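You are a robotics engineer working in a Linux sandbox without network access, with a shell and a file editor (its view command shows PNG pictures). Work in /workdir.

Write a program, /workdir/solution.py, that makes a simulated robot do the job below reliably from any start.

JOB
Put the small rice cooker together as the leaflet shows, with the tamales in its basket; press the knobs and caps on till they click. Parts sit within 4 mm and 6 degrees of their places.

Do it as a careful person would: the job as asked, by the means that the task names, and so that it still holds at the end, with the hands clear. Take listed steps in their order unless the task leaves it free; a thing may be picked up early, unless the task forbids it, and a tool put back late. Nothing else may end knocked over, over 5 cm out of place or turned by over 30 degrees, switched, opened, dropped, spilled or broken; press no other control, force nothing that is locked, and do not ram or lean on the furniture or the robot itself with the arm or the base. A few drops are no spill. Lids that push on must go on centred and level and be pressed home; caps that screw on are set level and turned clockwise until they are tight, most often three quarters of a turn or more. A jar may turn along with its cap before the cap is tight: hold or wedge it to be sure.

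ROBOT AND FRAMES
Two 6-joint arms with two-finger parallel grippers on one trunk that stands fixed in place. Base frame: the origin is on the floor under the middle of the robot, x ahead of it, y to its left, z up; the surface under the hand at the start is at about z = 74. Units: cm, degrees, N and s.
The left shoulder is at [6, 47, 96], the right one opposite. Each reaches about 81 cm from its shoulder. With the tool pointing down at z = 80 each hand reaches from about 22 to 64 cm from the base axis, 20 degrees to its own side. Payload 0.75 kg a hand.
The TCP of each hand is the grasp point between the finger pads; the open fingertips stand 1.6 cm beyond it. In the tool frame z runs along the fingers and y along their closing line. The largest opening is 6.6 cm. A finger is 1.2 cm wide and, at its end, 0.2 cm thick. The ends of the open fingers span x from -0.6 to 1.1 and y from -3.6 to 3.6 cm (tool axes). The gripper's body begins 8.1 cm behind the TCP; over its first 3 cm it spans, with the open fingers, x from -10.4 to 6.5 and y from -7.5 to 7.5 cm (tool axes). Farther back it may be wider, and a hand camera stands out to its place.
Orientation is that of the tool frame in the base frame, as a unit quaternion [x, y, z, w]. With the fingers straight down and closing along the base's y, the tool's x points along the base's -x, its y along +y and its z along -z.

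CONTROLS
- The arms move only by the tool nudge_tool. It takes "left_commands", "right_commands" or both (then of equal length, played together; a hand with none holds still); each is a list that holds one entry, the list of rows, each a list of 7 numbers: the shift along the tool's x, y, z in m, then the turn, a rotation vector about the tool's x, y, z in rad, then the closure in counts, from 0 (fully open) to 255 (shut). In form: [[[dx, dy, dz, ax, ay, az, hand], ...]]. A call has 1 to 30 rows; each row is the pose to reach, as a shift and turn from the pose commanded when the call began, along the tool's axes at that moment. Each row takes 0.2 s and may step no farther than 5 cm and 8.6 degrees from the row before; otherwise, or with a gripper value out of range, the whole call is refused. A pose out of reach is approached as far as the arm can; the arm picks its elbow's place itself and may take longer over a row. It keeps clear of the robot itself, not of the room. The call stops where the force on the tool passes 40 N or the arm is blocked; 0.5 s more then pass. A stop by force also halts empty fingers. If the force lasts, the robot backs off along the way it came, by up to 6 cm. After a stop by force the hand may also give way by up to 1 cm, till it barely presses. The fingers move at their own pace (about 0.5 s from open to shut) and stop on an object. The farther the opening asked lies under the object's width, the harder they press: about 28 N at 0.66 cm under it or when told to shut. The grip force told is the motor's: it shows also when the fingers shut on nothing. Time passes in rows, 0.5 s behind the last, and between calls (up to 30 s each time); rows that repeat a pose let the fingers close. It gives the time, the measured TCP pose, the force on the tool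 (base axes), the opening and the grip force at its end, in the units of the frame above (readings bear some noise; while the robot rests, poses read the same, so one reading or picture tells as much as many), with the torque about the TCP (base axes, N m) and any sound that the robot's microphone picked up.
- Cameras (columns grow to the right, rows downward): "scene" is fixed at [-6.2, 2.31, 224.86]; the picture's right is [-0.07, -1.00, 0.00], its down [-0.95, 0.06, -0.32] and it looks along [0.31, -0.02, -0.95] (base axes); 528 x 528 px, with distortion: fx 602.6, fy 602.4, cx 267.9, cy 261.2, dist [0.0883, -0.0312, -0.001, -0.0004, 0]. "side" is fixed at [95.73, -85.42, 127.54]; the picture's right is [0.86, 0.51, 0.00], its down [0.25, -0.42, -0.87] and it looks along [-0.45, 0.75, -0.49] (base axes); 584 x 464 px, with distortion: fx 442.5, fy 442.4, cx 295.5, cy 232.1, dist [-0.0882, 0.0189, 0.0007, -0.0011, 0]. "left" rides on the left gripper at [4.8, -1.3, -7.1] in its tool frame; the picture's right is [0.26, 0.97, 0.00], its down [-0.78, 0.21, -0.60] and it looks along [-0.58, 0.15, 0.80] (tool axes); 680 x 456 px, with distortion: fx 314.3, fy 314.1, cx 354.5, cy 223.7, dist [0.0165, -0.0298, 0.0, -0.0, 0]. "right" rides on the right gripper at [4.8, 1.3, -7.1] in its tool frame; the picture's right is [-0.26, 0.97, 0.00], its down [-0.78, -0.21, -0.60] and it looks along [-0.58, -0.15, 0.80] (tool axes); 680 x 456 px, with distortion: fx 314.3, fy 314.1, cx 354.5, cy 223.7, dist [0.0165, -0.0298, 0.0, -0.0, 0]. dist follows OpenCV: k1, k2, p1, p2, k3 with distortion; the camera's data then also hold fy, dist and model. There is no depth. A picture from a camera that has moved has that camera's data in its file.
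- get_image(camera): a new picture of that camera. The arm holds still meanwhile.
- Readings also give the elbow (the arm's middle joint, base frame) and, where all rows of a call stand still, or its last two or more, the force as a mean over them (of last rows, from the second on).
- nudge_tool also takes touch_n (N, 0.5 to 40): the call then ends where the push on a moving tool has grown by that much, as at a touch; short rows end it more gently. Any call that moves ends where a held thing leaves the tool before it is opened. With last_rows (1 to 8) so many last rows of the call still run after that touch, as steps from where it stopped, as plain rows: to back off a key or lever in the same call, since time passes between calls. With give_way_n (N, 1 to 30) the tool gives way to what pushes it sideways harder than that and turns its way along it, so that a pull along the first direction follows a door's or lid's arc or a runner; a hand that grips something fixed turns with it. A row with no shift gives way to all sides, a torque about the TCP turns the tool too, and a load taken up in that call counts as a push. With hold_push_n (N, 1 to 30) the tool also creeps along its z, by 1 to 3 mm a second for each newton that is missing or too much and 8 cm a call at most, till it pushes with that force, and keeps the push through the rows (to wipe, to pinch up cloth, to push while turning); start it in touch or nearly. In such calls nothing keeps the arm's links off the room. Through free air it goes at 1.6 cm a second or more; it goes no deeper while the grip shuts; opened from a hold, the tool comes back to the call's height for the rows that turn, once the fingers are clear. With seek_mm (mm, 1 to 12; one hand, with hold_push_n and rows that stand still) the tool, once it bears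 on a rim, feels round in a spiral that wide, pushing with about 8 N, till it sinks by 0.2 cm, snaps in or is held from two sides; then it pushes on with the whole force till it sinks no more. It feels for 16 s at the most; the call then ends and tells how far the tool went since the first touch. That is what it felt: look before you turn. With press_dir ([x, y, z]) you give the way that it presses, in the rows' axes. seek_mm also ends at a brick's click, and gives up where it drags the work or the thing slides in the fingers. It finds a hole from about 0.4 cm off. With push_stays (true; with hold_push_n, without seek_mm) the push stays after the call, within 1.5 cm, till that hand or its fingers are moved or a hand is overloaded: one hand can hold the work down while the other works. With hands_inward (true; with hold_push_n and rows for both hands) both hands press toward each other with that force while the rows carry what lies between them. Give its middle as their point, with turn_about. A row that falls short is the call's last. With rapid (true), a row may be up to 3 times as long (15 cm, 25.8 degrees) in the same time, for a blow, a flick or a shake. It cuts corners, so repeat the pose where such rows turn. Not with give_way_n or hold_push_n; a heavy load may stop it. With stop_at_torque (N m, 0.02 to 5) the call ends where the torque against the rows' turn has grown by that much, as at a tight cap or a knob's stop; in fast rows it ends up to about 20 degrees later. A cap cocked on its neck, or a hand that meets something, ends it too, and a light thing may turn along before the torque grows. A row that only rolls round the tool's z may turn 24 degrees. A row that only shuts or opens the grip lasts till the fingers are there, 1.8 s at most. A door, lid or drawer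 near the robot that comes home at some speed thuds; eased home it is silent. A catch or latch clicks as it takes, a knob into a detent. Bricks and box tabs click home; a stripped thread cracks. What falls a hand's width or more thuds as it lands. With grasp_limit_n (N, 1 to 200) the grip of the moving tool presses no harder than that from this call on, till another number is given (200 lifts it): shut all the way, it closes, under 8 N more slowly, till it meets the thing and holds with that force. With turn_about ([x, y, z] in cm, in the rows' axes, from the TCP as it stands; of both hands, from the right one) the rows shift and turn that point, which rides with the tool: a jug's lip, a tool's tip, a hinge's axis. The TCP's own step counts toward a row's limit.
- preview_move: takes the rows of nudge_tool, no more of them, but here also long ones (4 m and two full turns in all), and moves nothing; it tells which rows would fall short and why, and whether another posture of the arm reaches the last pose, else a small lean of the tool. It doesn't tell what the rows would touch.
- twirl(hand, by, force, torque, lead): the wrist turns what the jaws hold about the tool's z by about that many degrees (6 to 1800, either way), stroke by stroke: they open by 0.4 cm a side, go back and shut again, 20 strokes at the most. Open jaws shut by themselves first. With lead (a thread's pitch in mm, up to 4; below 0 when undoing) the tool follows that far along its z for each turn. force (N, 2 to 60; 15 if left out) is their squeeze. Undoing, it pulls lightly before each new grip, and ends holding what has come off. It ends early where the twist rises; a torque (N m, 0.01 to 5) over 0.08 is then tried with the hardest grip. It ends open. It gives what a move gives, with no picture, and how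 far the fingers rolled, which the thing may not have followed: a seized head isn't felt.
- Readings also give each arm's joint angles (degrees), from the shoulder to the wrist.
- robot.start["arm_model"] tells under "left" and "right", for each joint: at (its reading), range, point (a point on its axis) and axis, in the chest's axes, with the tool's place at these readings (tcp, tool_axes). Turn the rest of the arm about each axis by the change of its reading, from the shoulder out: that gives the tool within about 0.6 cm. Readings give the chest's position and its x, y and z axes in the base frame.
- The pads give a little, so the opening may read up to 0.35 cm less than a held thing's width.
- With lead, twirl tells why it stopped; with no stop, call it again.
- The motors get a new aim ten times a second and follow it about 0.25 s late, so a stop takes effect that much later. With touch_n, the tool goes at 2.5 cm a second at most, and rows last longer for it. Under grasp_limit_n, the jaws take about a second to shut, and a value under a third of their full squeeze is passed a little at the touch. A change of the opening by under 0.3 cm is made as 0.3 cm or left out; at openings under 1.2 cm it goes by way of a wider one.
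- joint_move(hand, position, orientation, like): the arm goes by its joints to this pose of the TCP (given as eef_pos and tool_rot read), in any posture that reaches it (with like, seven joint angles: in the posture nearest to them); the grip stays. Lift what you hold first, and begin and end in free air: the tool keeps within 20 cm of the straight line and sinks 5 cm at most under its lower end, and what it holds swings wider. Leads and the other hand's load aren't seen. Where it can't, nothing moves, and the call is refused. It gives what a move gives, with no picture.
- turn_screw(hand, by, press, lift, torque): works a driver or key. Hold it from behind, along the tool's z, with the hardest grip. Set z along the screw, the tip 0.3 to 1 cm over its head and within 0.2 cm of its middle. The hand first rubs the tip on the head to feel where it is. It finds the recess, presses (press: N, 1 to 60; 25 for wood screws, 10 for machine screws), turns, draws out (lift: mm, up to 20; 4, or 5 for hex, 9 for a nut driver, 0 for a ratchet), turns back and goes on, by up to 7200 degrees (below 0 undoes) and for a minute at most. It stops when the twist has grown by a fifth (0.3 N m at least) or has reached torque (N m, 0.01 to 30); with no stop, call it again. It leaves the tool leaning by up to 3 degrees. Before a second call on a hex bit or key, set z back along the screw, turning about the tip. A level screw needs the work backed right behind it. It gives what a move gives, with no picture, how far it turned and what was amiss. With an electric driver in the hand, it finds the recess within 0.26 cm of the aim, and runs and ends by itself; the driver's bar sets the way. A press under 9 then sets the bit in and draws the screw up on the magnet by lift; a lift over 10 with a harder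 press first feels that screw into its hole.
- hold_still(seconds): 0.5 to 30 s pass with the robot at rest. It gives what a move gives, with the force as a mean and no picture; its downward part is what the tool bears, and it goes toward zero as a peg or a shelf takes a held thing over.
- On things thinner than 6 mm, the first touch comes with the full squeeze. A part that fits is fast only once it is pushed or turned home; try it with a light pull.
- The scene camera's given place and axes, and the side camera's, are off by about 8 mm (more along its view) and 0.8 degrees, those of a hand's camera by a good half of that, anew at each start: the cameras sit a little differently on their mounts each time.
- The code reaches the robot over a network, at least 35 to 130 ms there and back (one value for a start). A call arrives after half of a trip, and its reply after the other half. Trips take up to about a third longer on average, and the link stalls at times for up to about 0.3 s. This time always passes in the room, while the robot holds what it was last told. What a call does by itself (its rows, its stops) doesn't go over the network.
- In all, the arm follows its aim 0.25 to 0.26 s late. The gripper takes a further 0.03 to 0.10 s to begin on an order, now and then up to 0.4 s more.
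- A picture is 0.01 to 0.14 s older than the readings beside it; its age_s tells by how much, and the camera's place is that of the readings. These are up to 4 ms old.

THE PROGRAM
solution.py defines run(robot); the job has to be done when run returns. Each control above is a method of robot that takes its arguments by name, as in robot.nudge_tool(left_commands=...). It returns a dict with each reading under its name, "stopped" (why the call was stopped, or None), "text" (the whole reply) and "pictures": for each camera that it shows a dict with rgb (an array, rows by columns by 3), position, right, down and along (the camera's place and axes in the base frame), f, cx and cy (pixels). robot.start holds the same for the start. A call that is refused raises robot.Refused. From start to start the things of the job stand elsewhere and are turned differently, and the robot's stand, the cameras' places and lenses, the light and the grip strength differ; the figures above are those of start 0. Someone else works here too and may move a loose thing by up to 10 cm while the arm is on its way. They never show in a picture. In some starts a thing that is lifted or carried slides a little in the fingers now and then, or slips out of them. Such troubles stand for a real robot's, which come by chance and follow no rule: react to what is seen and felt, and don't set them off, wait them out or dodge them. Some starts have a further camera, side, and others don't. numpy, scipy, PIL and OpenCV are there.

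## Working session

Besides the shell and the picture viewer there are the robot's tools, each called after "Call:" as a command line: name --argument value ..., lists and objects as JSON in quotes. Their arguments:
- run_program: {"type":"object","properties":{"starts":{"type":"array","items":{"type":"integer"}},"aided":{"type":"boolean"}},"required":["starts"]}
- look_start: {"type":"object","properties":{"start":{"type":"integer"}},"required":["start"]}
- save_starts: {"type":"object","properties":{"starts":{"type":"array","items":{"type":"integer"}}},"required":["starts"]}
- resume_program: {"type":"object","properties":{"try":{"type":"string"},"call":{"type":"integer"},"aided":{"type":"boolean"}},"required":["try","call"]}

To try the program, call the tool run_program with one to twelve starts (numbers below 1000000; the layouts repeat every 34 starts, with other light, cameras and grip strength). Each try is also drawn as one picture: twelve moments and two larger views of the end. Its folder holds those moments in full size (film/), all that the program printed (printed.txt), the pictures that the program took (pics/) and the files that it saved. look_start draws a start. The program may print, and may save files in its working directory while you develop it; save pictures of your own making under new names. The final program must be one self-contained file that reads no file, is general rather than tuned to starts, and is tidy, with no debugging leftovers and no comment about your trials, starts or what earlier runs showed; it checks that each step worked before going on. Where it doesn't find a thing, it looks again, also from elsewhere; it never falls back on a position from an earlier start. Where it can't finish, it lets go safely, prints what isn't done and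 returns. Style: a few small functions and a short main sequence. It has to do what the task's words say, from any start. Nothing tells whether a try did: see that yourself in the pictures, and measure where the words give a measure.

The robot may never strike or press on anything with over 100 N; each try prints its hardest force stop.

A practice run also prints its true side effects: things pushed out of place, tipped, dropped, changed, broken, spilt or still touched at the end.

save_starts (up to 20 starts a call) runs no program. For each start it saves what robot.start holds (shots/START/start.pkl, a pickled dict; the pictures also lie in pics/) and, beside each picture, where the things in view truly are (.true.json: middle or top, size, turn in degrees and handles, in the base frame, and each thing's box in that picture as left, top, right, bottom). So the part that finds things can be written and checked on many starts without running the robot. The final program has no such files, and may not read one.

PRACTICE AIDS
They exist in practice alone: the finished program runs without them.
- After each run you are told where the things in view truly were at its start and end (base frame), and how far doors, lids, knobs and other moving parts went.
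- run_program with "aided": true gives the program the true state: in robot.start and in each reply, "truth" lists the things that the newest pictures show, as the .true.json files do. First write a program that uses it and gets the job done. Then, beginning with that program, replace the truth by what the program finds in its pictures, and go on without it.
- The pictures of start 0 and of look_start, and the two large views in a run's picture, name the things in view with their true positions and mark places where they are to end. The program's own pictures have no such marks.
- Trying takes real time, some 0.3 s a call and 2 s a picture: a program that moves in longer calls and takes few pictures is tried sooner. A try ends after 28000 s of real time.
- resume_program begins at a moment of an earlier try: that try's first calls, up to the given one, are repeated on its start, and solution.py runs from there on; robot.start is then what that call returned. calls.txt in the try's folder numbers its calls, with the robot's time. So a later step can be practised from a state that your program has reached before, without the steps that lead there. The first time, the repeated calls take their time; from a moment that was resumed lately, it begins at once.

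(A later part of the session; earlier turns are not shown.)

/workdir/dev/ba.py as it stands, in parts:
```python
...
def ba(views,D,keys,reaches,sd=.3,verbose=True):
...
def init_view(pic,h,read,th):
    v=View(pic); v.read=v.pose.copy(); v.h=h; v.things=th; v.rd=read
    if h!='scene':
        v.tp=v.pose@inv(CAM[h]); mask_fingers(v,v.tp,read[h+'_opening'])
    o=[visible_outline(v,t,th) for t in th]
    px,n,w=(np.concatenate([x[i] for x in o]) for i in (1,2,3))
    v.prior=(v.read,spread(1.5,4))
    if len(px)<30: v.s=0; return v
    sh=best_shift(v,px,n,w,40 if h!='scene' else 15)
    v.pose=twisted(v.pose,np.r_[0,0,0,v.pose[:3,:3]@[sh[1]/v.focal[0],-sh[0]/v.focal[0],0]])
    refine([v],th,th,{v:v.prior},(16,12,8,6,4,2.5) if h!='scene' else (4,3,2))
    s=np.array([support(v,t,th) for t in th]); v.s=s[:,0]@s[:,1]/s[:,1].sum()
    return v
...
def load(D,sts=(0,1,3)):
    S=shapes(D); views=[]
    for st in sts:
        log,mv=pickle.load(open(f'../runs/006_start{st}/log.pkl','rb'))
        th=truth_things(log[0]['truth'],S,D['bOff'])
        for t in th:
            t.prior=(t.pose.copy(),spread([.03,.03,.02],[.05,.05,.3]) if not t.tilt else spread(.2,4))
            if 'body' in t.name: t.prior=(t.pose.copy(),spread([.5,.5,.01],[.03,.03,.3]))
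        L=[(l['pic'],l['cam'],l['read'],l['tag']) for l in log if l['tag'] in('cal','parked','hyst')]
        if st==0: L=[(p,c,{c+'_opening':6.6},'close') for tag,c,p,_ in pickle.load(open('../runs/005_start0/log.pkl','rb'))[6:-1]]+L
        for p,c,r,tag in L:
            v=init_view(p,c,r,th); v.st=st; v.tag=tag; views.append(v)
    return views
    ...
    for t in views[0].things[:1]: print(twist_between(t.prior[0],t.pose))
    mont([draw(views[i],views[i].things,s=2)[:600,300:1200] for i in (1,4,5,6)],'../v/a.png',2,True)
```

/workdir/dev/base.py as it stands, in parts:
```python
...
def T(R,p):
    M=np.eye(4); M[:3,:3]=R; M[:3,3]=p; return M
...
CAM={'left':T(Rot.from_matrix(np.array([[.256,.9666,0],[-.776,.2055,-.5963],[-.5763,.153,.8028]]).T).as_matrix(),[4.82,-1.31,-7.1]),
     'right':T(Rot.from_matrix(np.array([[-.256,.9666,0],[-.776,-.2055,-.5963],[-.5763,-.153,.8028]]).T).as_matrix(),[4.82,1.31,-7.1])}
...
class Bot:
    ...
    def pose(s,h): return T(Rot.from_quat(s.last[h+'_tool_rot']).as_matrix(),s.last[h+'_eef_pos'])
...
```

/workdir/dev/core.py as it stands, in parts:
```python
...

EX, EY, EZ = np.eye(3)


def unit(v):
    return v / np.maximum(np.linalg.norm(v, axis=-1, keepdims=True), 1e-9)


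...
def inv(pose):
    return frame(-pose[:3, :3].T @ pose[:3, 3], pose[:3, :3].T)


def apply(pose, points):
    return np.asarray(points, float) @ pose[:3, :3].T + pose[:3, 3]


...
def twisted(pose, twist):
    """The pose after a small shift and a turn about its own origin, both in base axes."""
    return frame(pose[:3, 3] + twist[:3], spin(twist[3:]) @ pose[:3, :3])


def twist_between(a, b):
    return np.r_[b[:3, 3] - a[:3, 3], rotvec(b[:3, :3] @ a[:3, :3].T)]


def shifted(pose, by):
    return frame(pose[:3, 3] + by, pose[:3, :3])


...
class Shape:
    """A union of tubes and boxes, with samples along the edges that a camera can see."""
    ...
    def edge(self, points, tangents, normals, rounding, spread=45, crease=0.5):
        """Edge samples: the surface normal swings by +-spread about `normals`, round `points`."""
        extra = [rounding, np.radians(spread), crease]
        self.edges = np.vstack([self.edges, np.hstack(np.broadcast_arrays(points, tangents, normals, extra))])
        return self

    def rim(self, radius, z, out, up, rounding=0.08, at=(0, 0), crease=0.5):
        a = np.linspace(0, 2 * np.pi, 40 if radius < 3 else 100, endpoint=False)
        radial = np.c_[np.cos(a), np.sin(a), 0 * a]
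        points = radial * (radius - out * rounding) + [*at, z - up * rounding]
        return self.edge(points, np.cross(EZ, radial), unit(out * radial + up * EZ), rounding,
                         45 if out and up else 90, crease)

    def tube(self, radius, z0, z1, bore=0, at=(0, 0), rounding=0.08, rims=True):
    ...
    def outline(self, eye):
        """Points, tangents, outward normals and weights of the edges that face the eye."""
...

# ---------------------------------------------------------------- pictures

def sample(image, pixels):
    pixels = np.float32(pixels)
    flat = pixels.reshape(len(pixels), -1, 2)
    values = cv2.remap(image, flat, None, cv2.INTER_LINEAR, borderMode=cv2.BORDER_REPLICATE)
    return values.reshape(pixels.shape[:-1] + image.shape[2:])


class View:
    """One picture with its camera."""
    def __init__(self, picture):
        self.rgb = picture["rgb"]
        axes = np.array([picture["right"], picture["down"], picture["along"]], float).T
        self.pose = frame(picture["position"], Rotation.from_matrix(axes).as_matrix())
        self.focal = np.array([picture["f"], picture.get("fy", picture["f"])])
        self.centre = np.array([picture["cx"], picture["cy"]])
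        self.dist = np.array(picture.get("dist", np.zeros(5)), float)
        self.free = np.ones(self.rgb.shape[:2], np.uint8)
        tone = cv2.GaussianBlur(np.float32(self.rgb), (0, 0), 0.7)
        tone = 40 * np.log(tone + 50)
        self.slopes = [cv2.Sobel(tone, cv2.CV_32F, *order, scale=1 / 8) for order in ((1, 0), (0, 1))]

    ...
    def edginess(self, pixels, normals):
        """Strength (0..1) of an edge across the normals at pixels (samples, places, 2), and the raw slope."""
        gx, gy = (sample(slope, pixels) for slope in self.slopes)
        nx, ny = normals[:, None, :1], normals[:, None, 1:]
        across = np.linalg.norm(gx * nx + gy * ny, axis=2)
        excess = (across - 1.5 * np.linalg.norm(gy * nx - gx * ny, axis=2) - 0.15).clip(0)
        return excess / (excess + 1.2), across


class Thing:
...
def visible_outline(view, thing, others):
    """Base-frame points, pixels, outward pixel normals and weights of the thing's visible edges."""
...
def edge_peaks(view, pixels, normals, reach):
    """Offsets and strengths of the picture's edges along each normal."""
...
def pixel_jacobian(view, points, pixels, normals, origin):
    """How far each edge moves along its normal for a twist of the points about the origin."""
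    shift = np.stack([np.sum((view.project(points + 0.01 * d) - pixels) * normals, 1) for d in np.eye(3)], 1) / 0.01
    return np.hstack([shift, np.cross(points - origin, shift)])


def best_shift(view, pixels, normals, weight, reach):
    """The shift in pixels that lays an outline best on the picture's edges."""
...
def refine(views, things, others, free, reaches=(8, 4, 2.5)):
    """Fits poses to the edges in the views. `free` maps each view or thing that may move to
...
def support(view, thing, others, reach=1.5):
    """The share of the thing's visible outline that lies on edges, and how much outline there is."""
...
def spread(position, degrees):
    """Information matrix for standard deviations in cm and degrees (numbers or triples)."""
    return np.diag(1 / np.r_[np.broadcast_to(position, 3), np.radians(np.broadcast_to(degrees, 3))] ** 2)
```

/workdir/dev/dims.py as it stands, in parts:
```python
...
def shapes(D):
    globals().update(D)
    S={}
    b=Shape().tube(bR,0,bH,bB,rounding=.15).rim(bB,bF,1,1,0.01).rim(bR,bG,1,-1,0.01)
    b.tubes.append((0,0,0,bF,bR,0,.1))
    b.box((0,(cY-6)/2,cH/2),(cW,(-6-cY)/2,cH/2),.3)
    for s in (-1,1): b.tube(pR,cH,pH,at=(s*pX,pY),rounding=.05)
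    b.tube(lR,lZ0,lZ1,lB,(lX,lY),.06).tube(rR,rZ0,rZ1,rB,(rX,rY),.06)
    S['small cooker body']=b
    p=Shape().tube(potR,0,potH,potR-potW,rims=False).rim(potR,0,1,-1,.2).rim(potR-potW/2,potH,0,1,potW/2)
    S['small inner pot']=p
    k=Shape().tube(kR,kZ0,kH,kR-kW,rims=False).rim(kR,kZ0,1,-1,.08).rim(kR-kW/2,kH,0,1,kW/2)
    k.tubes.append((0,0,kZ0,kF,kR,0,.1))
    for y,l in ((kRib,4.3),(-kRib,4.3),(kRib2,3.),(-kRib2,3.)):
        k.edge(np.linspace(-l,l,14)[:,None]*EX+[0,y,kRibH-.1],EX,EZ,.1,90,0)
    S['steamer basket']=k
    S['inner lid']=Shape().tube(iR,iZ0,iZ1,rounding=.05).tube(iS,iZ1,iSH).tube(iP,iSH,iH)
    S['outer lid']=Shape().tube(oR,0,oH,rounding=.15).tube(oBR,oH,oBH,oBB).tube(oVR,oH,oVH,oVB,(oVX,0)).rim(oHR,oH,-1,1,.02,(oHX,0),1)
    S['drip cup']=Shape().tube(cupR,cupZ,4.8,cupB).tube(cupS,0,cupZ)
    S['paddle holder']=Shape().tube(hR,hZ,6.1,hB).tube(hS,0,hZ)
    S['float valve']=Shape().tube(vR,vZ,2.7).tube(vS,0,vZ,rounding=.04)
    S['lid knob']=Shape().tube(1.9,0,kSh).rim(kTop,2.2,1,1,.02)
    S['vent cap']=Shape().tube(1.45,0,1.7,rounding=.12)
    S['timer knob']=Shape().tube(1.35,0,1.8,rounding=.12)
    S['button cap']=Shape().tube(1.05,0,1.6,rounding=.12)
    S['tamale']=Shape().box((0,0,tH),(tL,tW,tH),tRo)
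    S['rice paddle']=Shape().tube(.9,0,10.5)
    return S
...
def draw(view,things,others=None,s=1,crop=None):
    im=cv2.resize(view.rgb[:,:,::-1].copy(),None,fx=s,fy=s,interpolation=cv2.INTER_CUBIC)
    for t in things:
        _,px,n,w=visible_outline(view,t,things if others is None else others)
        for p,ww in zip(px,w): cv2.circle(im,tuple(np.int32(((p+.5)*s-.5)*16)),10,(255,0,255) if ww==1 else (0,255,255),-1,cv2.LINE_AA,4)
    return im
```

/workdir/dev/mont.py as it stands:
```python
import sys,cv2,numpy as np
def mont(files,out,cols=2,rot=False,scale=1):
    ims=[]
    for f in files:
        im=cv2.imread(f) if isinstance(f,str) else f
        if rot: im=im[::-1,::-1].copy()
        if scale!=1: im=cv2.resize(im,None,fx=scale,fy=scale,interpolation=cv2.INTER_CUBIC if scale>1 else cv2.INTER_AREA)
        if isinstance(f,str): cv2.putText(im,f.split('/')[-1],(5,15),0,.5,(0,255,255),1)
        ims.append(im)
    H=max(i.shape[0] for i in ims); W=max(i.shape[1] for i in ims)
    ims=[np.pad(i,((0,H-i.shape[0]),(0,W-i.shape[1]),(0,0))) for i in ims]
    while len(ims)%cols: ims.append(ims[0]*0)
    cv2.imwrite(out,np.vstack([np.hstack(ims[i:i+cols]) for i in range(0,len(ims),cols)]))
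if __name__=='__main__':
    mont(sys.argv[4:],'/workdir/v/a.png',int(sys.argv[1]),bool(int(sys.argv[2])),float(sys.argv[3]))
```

View /workdir/v/a.png

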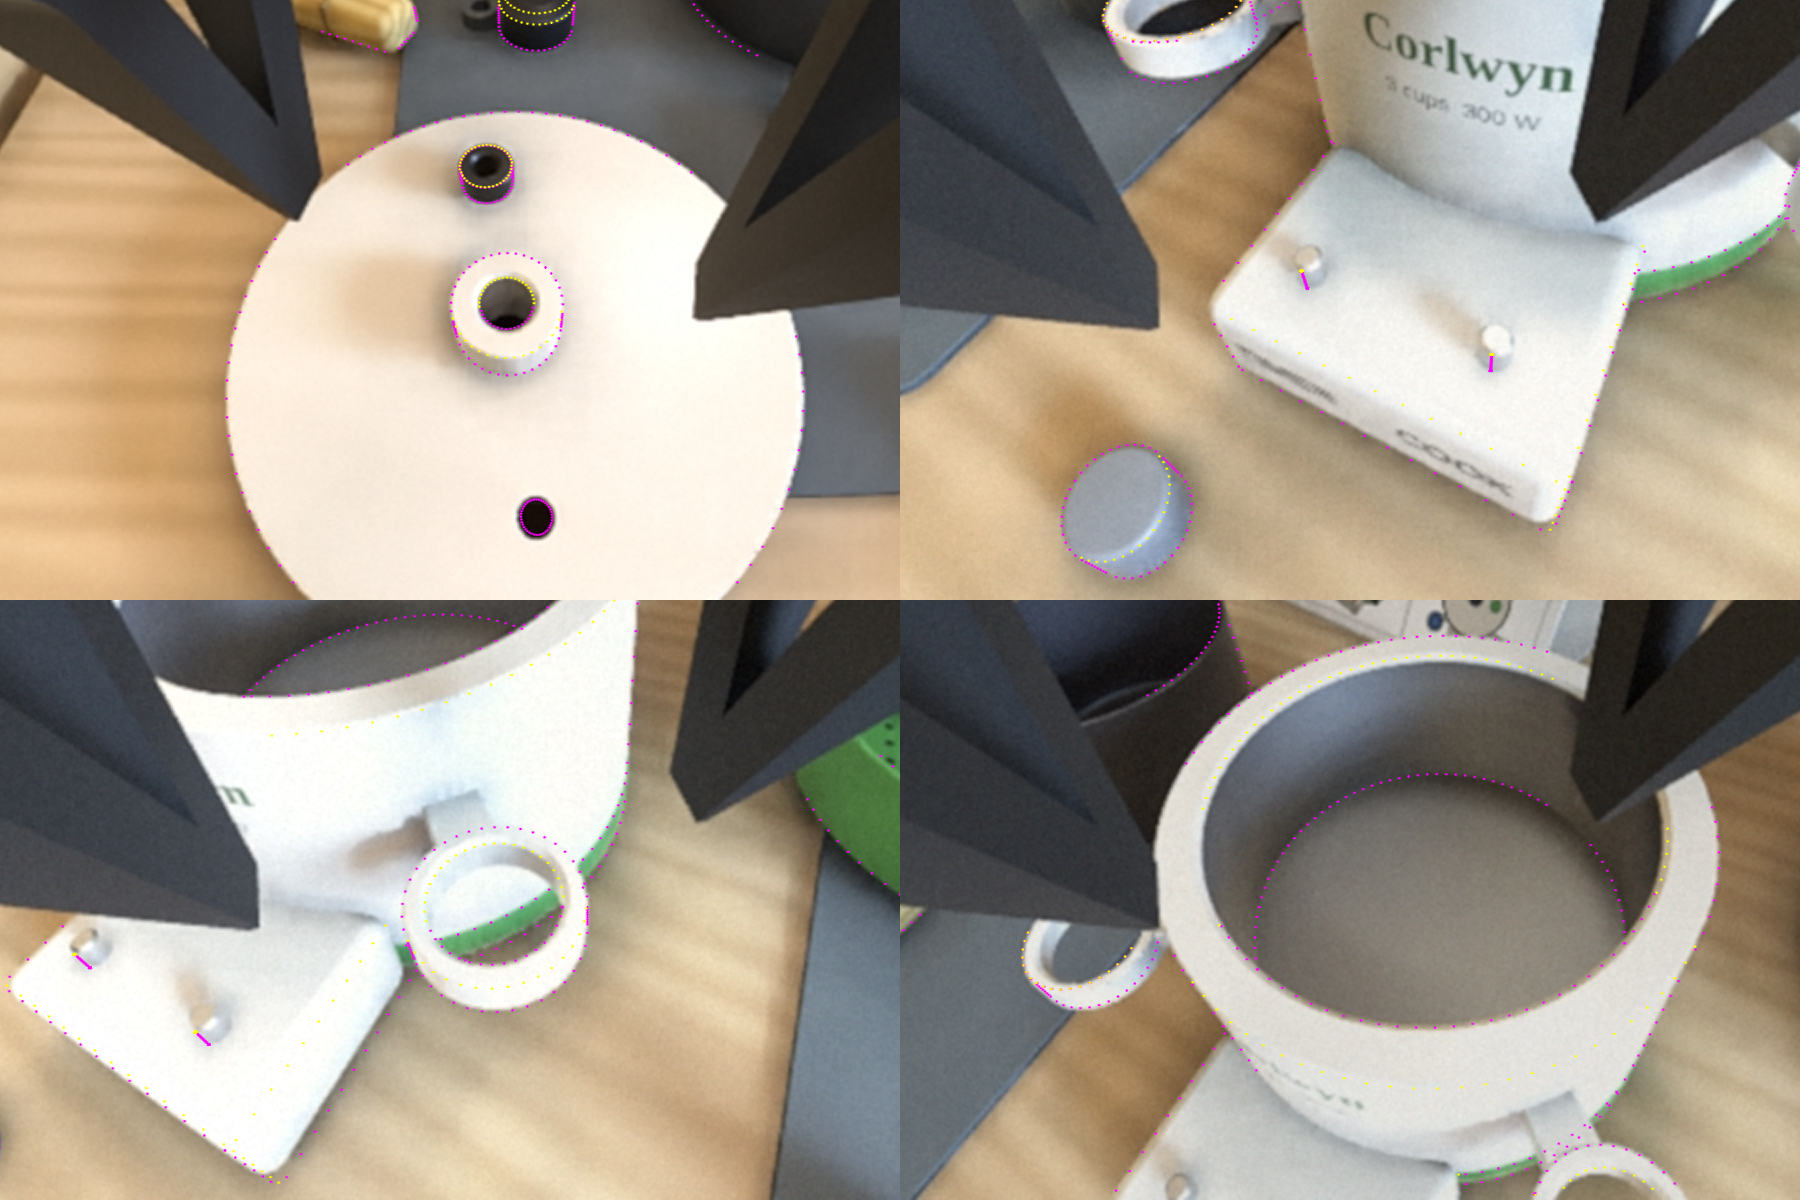

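```bash
cd /workdir/dev; python3 - <<'E'
s=open('core.py').read()
s=s.replace('''        tone = cv2.GaussianBlur(np.float32(self.rgb), (0, 0), 0.7)
        tone = 40 * np.log(tone + 50)
''','''        tone = cv2.GaussianBlur(np.float32(self.rgb / 255) ** GAMMA, (0, 0), 0.7)
        level = cv2.blur(tone.mean(2), (3, 3)) ** (1 / GAMMA) + 0.02
        self.gain = 40 / (level + 0.2) / (GAMMA * level ** (GAMMA - 1))
''').replace('''        excess = (across - 1.5 * np.linalg.norm(gy * nx - gx * ny, axis=2) - 0.15).clip(0)
''','''        excess = across - 1.5 * np.linalg.norm(gy * nx - gx * ny, axis=2)
        excess = (excess * sample(self.gain, pixels) - 0.15).clip(0)
''').replace("EX, EY, EZ = np.eye(3)","EX, EY, EZ = np.eye(3)\nGAMMA = 1.0")
open('core.py','w').write(s)
s=open('dims.py').read()
s=s.replace("b=Shape().tube(bR,0,bH,bB,rounding=.15).rim(bB,bF,1,1,0.01).rim(bR,bG,1,-1,0.01)",
"b=Shape().tube(bR,bG,bH,bB,rims=False).rim(bR,bH,1,1,bRo,crease=.2).rim(bB,bH,-1,1,.05,crease=0).rim(bB,bH2,1,1,.01).rim(bR,bG,1,-1,bRo2).tube(bGR,0,bG,rims=False).rim(bGR,0,1,-1,.05)")
s=s.replace("cH/2),.3)","cH/2),cRo)")
open('dims.py','w').write(s)
E
cat > ba2.py <<'E'
from ba import *
import core
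core.GAMMA=float(sys.argv[1])
D=json.load(open('D.json'))
D.update(pR=.38,pY=-13.1,pX=2.6,pH=4.75,lR=2.3,lB=1.75,lZ0=7.2,lZ1=8.36,lX=-9.6,lY=-8.6,oVB=.5,kTop=1.1,bRo=.3,bRo2=.3,bH2=11.3,bG=1.5,bGR=9.1,cRo=.35,cW=4.9,iZ0=.75,bOff=2.8)
views=load(D,(0,1))
keys=[k for k in D if k not in('bOff','bH','potH','kH','iH','oBH','kF','potW','kW','tH','bF')]
D=ba(views,D,keys,(6,5,4,4,3,3,3,2.5,2.5,2,2),sd=.1)
json.dump(D,open(f'D{sys.argv[1]}.json','w'))
for t in views[0].things[:1]: print(twist_between(t.prior[0],t.pose))
mont([draw(views[i],views[i].things,s=2)[:600,300:1200] for i in (4,5,6,10)],f'../v/a{sys.argv[1]}.png',2,True)
E
export OMP_NUM_THREADS=1 OPENBLAS_NUM_THREADS=1; python3 ba2.py 1 > o1 & python3 ba2.py 2.2; wait; cat o1
```

```text
6 0.743; 5 0.735; 4 0.716; 4 0.717; 3 0.688; 3 0.688; 3 0.688; 2.5 0.666; 2.5 0.667; 2 0.635; 2 0.636; 
bR=9.19 bB=7.75 bG=1.71 bGR=8.87 cW=4.99 cY=-14.98 cH=4.04 pX=2.61 pY=-12.89 pR=0.41 pH=4.90 lX=-9.31 lY=-8.41 lR=2.37 lB=1.87 lZ0=7.29 lZ1=8.40 rX=9.30 rY=-8.39 rR=2.07 rB=1.57 rZ0=7.30 rZ1=8.41 potR=7.50 kR=8.36 kZ0=0.74 kRib=2.13 kRib2=6.41 kRibH=1.46 iR=8.42 iZ0=0.93 iZ1=0.98 iS=0.81 iSH=4.19 iP=0.54 oR=8.95 oH=2.39 oBR=1.69 oBB=0.90 oVX=5.49 oVR=0.99 oVB=0.57 oVH=3.57 oHX=-5.50 oHR=0.50 cupR=2.28 cupB=1.66 cupZ=3.16 cupS=1.68 hR=1.98 hB=1.15 hZ=4.44 hS=1.44 vR=0.78 vZ=1.22 vS=0.40 tW=1.33 tL=3.93 tRo=0.74 kTop=1.05 kSh=1.79 bRo=-0.02 bRo2=0.33 bH2=11.27 cRo=0.61
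[-0.08122818 -0.11246205 -0.02996857 -0.0006498  -0.00051884 -0.00302387]
6 0.752; 5 0.745; 4 0.725; 4 0.725; 3 0.694; 3 0.695; 3 0.696; 2.5 0.673; 2.5 0.673; 2 0.64; 2 0.641; 
bR=9.21 bB=7.74 bG=1.71 bGR=8.87 cW=5.01 cY=-14.98 cH=4.04 pX=2.61 pY=-12.89 pR=0.41 pH=4.88 lX=-9.31 lY=-8.41 lR=2.39 lB=1.86 lZ0=7.28 lZ1=8.39 rX=9.30 rY=-8.40 rR=2.08 rB=1.56 rZ0=7.30 rZ1=8.40 potR=7.47 kR=8.34 kZ0=0.71 kRib=2.13 kRib2=6.39 kRibH=1.47 iR=8.44 iZ0=0.89 iZ1=0.94 iS=0.81 iSH=4.18 iP=0.53 oR=8.98 oH=2.41 oBR=1.70 oBB=0.85 oVX=5.51 oVR=0.97 oVB=0.54 oVH=3.56 oHX=-5.51 oHR=0.46 cupR=2.29 cupB=1.63 cupZ=3.16 cupS=1.68 hR=1.96 hB=1.13 hZ=4.43 hS=1.42 vR=0.76 vZ=1.26 vS=0.36 tW=1.37 tL=3.94 tRo=0.74 kTop=1.05 kSh=1.74 bRo=-0.04 bRo2=0.29 bH2=11.25 cRo=0.62
[-0.07919673 -0.11269455 -0.026782   -0.000718   -0.00074018 -0.00288478]
```

View /workdir/v/a1.png

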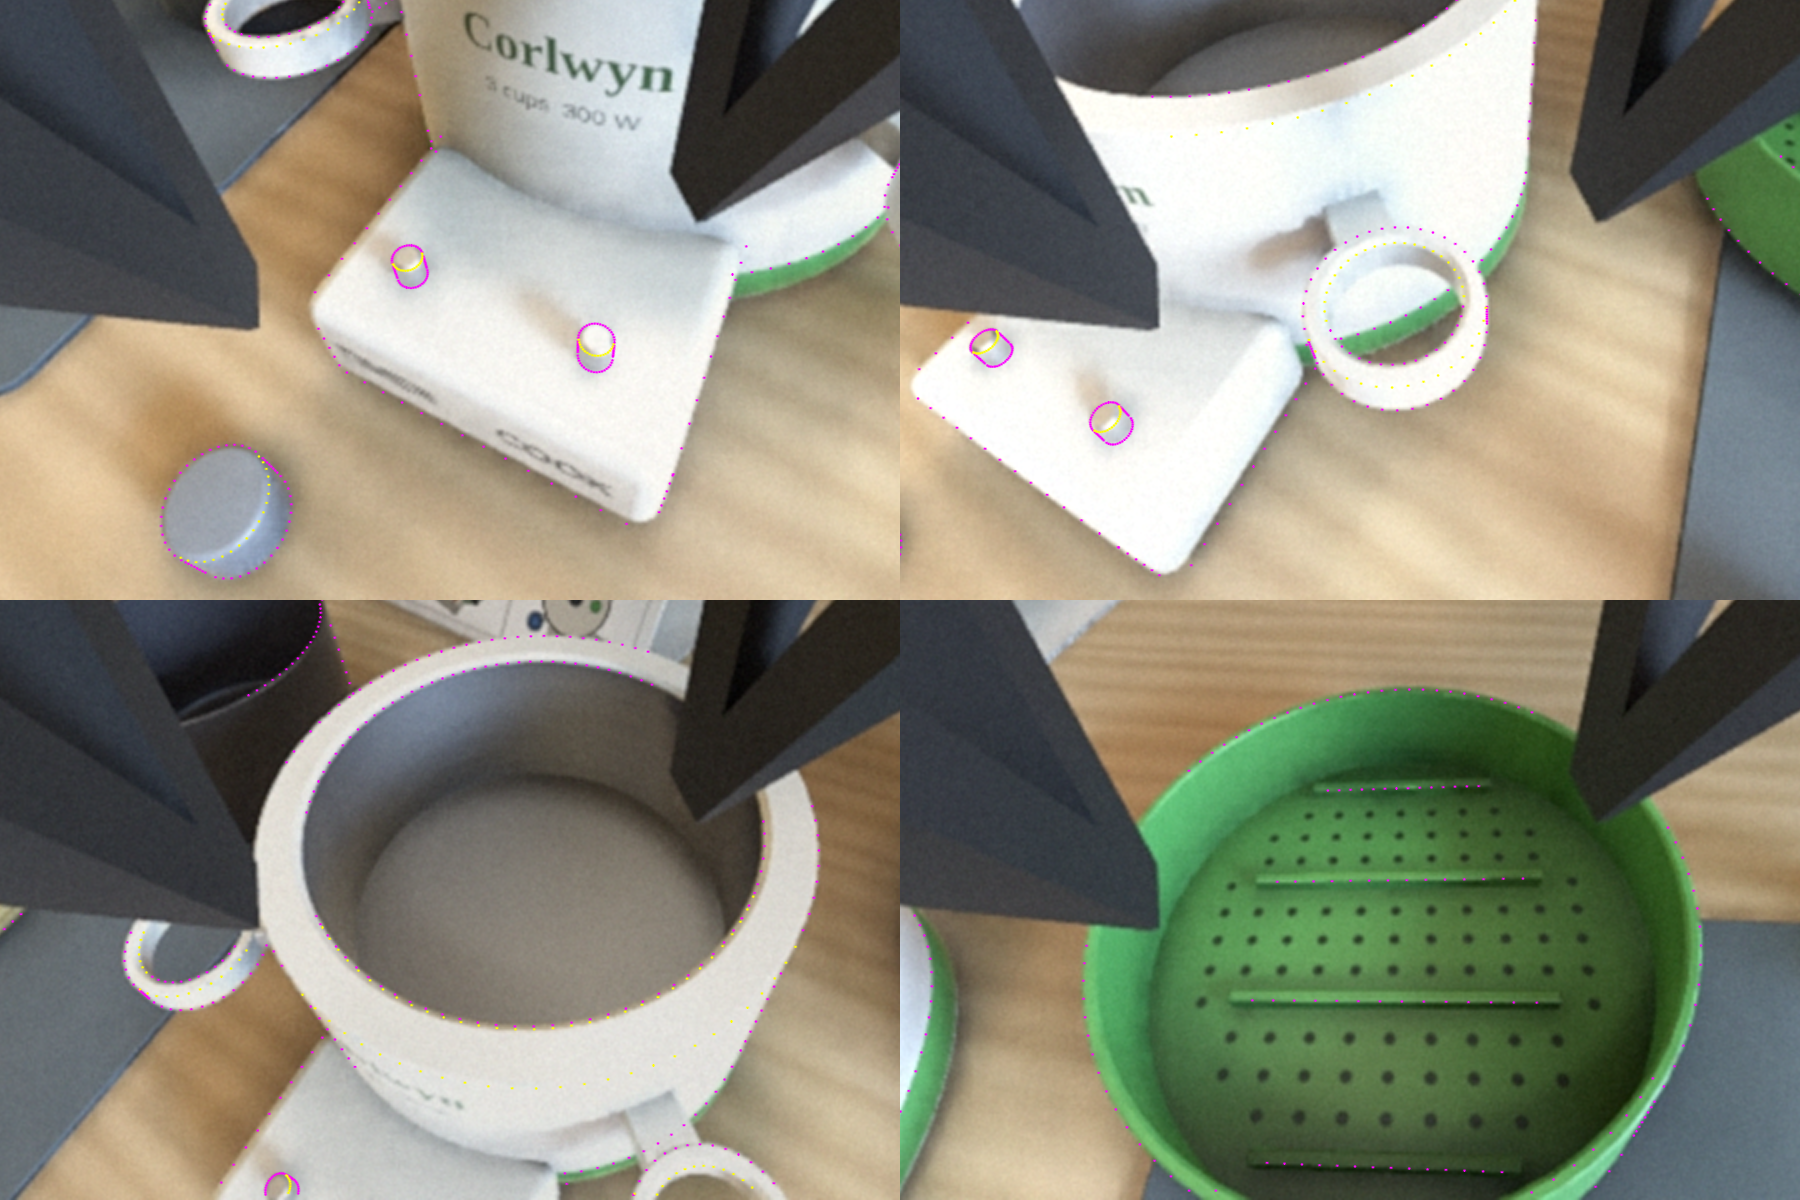

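```bash
cd /workdir/dev; sed -i 's/^GAMMA = 1.0/GAMMA = 2.2/' core.py
cat > fing.py <<'E'
import pickle,json
from dims import *
from base import CAM
from scipy.optimize import least_squares
from mont import mont
def jaws(x,o):
    tp,tm,tz,th,kx,ky,bx,by,ix,iy=x
    s=Shape()
    for sg in (1,-1):
        for a,b,n in (((tp,0,tz),(tm,0,tz),8),((tm,0,tz),(bx,by,-4),24),((tp,th,tz),(kx,ky,-2.5),24)):
            a,b=((np.array(p)+[0,o/2,0])*[1,sg,1] for p in (a,b))
            P=np.linspace(a,b,n+2)[1:-1]
            s.edge(P,unit(b-a),unit(np.array([4.8,0,-7.1])-P),0.001,0,1)
    return s
x=np.array([.5,-.5,1.65,.2,1.45,2.2,-2.2,.55,0,0])
V=[]
def add(p,h,o,key):
    v=View(p); v.pose=CAM[h].copy(); v.h=h;v.o=o;v.key=key; V.append(v)
for st in (0,1,3):
    log,mv=pickle.load(open(f'../runs/006_start{st}/log.pkl','rb'))
    for l in log:
        if l['tag']=='finger' and l['read'][l['cam']+'_opening']>2: add(l['pic'],l['cam'],l['read'][l['cam']+'_opening'],(st,l['cam']))
for st in range(34):
    s=pickle.load(open(f'../shots/{st}/start.pkl','rb'))
    if st not in (0,1,3):
      for h in CAM: add(s['pictures'][h],h,s[h+'_opening'],(st,h))
keys=sorted({v.key for v in V}); J={k:np.eye(4) for k in keys}
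import scipy.sparse as sp
for it,reach in enumerate((0,10,8,6,5,4,3,3,2.5,2,2)):
    if it==0:
        for k in keys:
            v=[v for v in V if v.key==k][0]; t=Thing('j',jaws(x,v.o),np.eye(4))
            _,px,n,w=visible_outline(v,t,[]); sh=best_shift(v,px,n,w,25)
            t.pose=shifted(t.pose,v.pose[:3,:2]@sh/314*8)
            refine([v],[t],[],{t:(np.eye(4),spread(.3,.3))},(12,8,6,4)); J[k]=t.pose
        continue
    n=8+6*len(keys); rows=[]
    for v in V:
        t=Thing('j',jaws(x,v.o),J[v.key]); P,px,nn,w=visible_outline(v,t,[]); b=t.shape.all[t.ids]
        Jm=np.zeros((len(P),n)); i=8+6*keys.index(v.key); Jm[:,i:i+6]=pixel_jacobian(v,P,px,nn,t.pose[:3,3])
        for j in range(8):
            x2=x.copy();x2[j]+=.01;s2=jaws(x2,v.o);s2.outline(apply(inv(t.pose),v.pose[:3,3])); Jm[:,j]=np.sum((s2.all[t.ids]-b)/.01*Jm[:,i:i+3],1)
        rows.append((Jm,w,*edge_peaks(v,px,nn,reach)))
    Jm,W,O,St=(np.concatenate(c) for c in zip(*rows))
    pr=np.eye(n)*10;gap=np.zeros(n)
    for i,k in enumerate(keys): s=slice(8+6*i,14+6*i); pr[s,s]=spread(.25,.25); gap[s]=twist_between(J[k],np.eye(4))
    step=np.zeros(n)
    for width in reach*np.array([.5,.4,.3,.25]):
        b=St*np.exp(-.5*((O-(Jm@step)[:,None])/width)**2); tot=b.sum(1)+1e-9; tr=W*tot/(tot+.15)/(width**2)
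        step=np.linalg.solve((Jm.T*tr)@Jm+pr,Jm.T@(tr*(b*O).sum(1)/tot)+pr@gap)
    x[:8]+=step[:8]
    for i,k in enumerate(keys): J[k]=twisted(J[k],step[8+6*i:14+6*i])
    print(reach,x[:8].round(3),(tot/(tot+.15)).mean().round(3))
A=np.array([twist_between(np.eye(4),J[k]) for k in keys]); A[:,3:]*=57.3
print(A.mean(0).round(2),A.std(0).round(2)); print(A[:4].round(2))
print([round(support(v,Thing('j',jaws(x,v.o),J[v.key]),[],1.)[0],2) for v in V])
pickle.dump(J,open('mounts.pkl','wb'))
mont([draw(v,[Thing('j',jaws(x,v.o),J[v.key])],[],2)[200:700,200:1200] for v in (V[0],V[5])],'../v/a.png',1)
E
python3 fing.py
```

```text
10 [ 0.87  -0.137  1.664  0.166  1.735  1.877 -2.129  0.549] 0.798
8 [ 0.885 -0.125  1.648  0.166  1.729  1.932 -2.115  0.544] 0.804
6 [ 0.889 -0.123  1.642  0.165  1.724  1.943 -2.113  0.544] 0.798
5 [ 0.888 -0.123  1.64   0.169  1.722  1.948 -2.112  0.544] 0.795
4 [ 0.886 -0.122  1.64   0.176  1.719  1.958 -2.114  0.545] 0.79
3 [ 0.884 -0.121  1.642  0.184  1.717  1.966 -2.117  0.546] 0.783
3 [ 0.883 -0.121  1.638  0.185  1.716  1.964 -2.115  0.546] 0.784
2.5 [ 0.882 -0.121  1.642  0.19   1.716  1.969 -2.118  0.547] 0.778
2 [ 0.88  -0.122  1.644  0.196  1.716  1.973 -2.121  0.548] 0.769
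2 [ 0.881 -0.121  1.639  0.197  1.716  1.97  -2.118  0.547] 0.77
[ 0.   -0.04  0.01 -0.04 -0.01  0.01] [0.35 0.23 0.34 0.29 0.25 0.7 ]
[[-0.49 -0.08  0.62 -0.28  0.12 -0.05]
 [-0.02  0.25 -0.24 -0.13 -0.15  0.17]
 [ 0.07 -0.51 -0.45 -0.   -0.17  0.17]
 [ 0.06 -0.07 -0.36 -0.05 -0.04 -0.03]]
[np.float64(0.84), np.float64(0.84), np.float64(0.85), np.float64(0.89), np.float64(0.89), np.float64(0.89), np.float64(0.83), np.float64(0.85), np.float64(0.88), np.float64(0.89), np.float64(0.87), np.float64(0.9), np.float64(0.88), np.float64(0.88), np.float64(0.88), np.float64(0.91), np.float64(0.89), np.float64(0.91), np.float64(0.79), np.float64(0.85), np.float64(0.87), np.float64(0.85), np.float64(0.49), np.float64(0.79), np.float64(0.87), np.float64(0.81), np.float64(0.74), np.float64(0.77), np.float64(0.83), np.float64(0.85), np.float64(0.81), np.float64(0.71), np.float64(0.49), np.float64(0.86), np.float64(0.73), np.float64(0.79), np.float64(0.75), np.float64(0.64), np.float64(0.71), np.float64(0.89), np.float64(0.87), np.float64(0.84), np.float64(0.88), np.float64(0.85), np.float64(0.82), np.float64(0.85), np.float64(0.72), np.float64(0.82), np.float64(0.84), np.float64(0.65), np.float64(0.66), np.float64(0.58), np.float64(0.8), np.float64(0.84), np.float64(0.52), np.float64(0.83), np.float64(0.83), np.float64(0.86), np.float64(0.86), np.float64(0.87), np.float64(0.79), np.float64(0.85), np.float64(0.45), np.float64(0.67), np.float64(0.8), np.float64(0.79), np.float64(0.84), np.float64(0.82), np.float64(0.87), np.float64(0.87), np.float64(0.57), np.float64(0.62), np.float64(0.84), np.float64(0.4), np.float64(0.78), np.float64(0.84), np.float64(0.81), np.float64(0.8), np.float64(0.81), np.float64(0.86)]
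```

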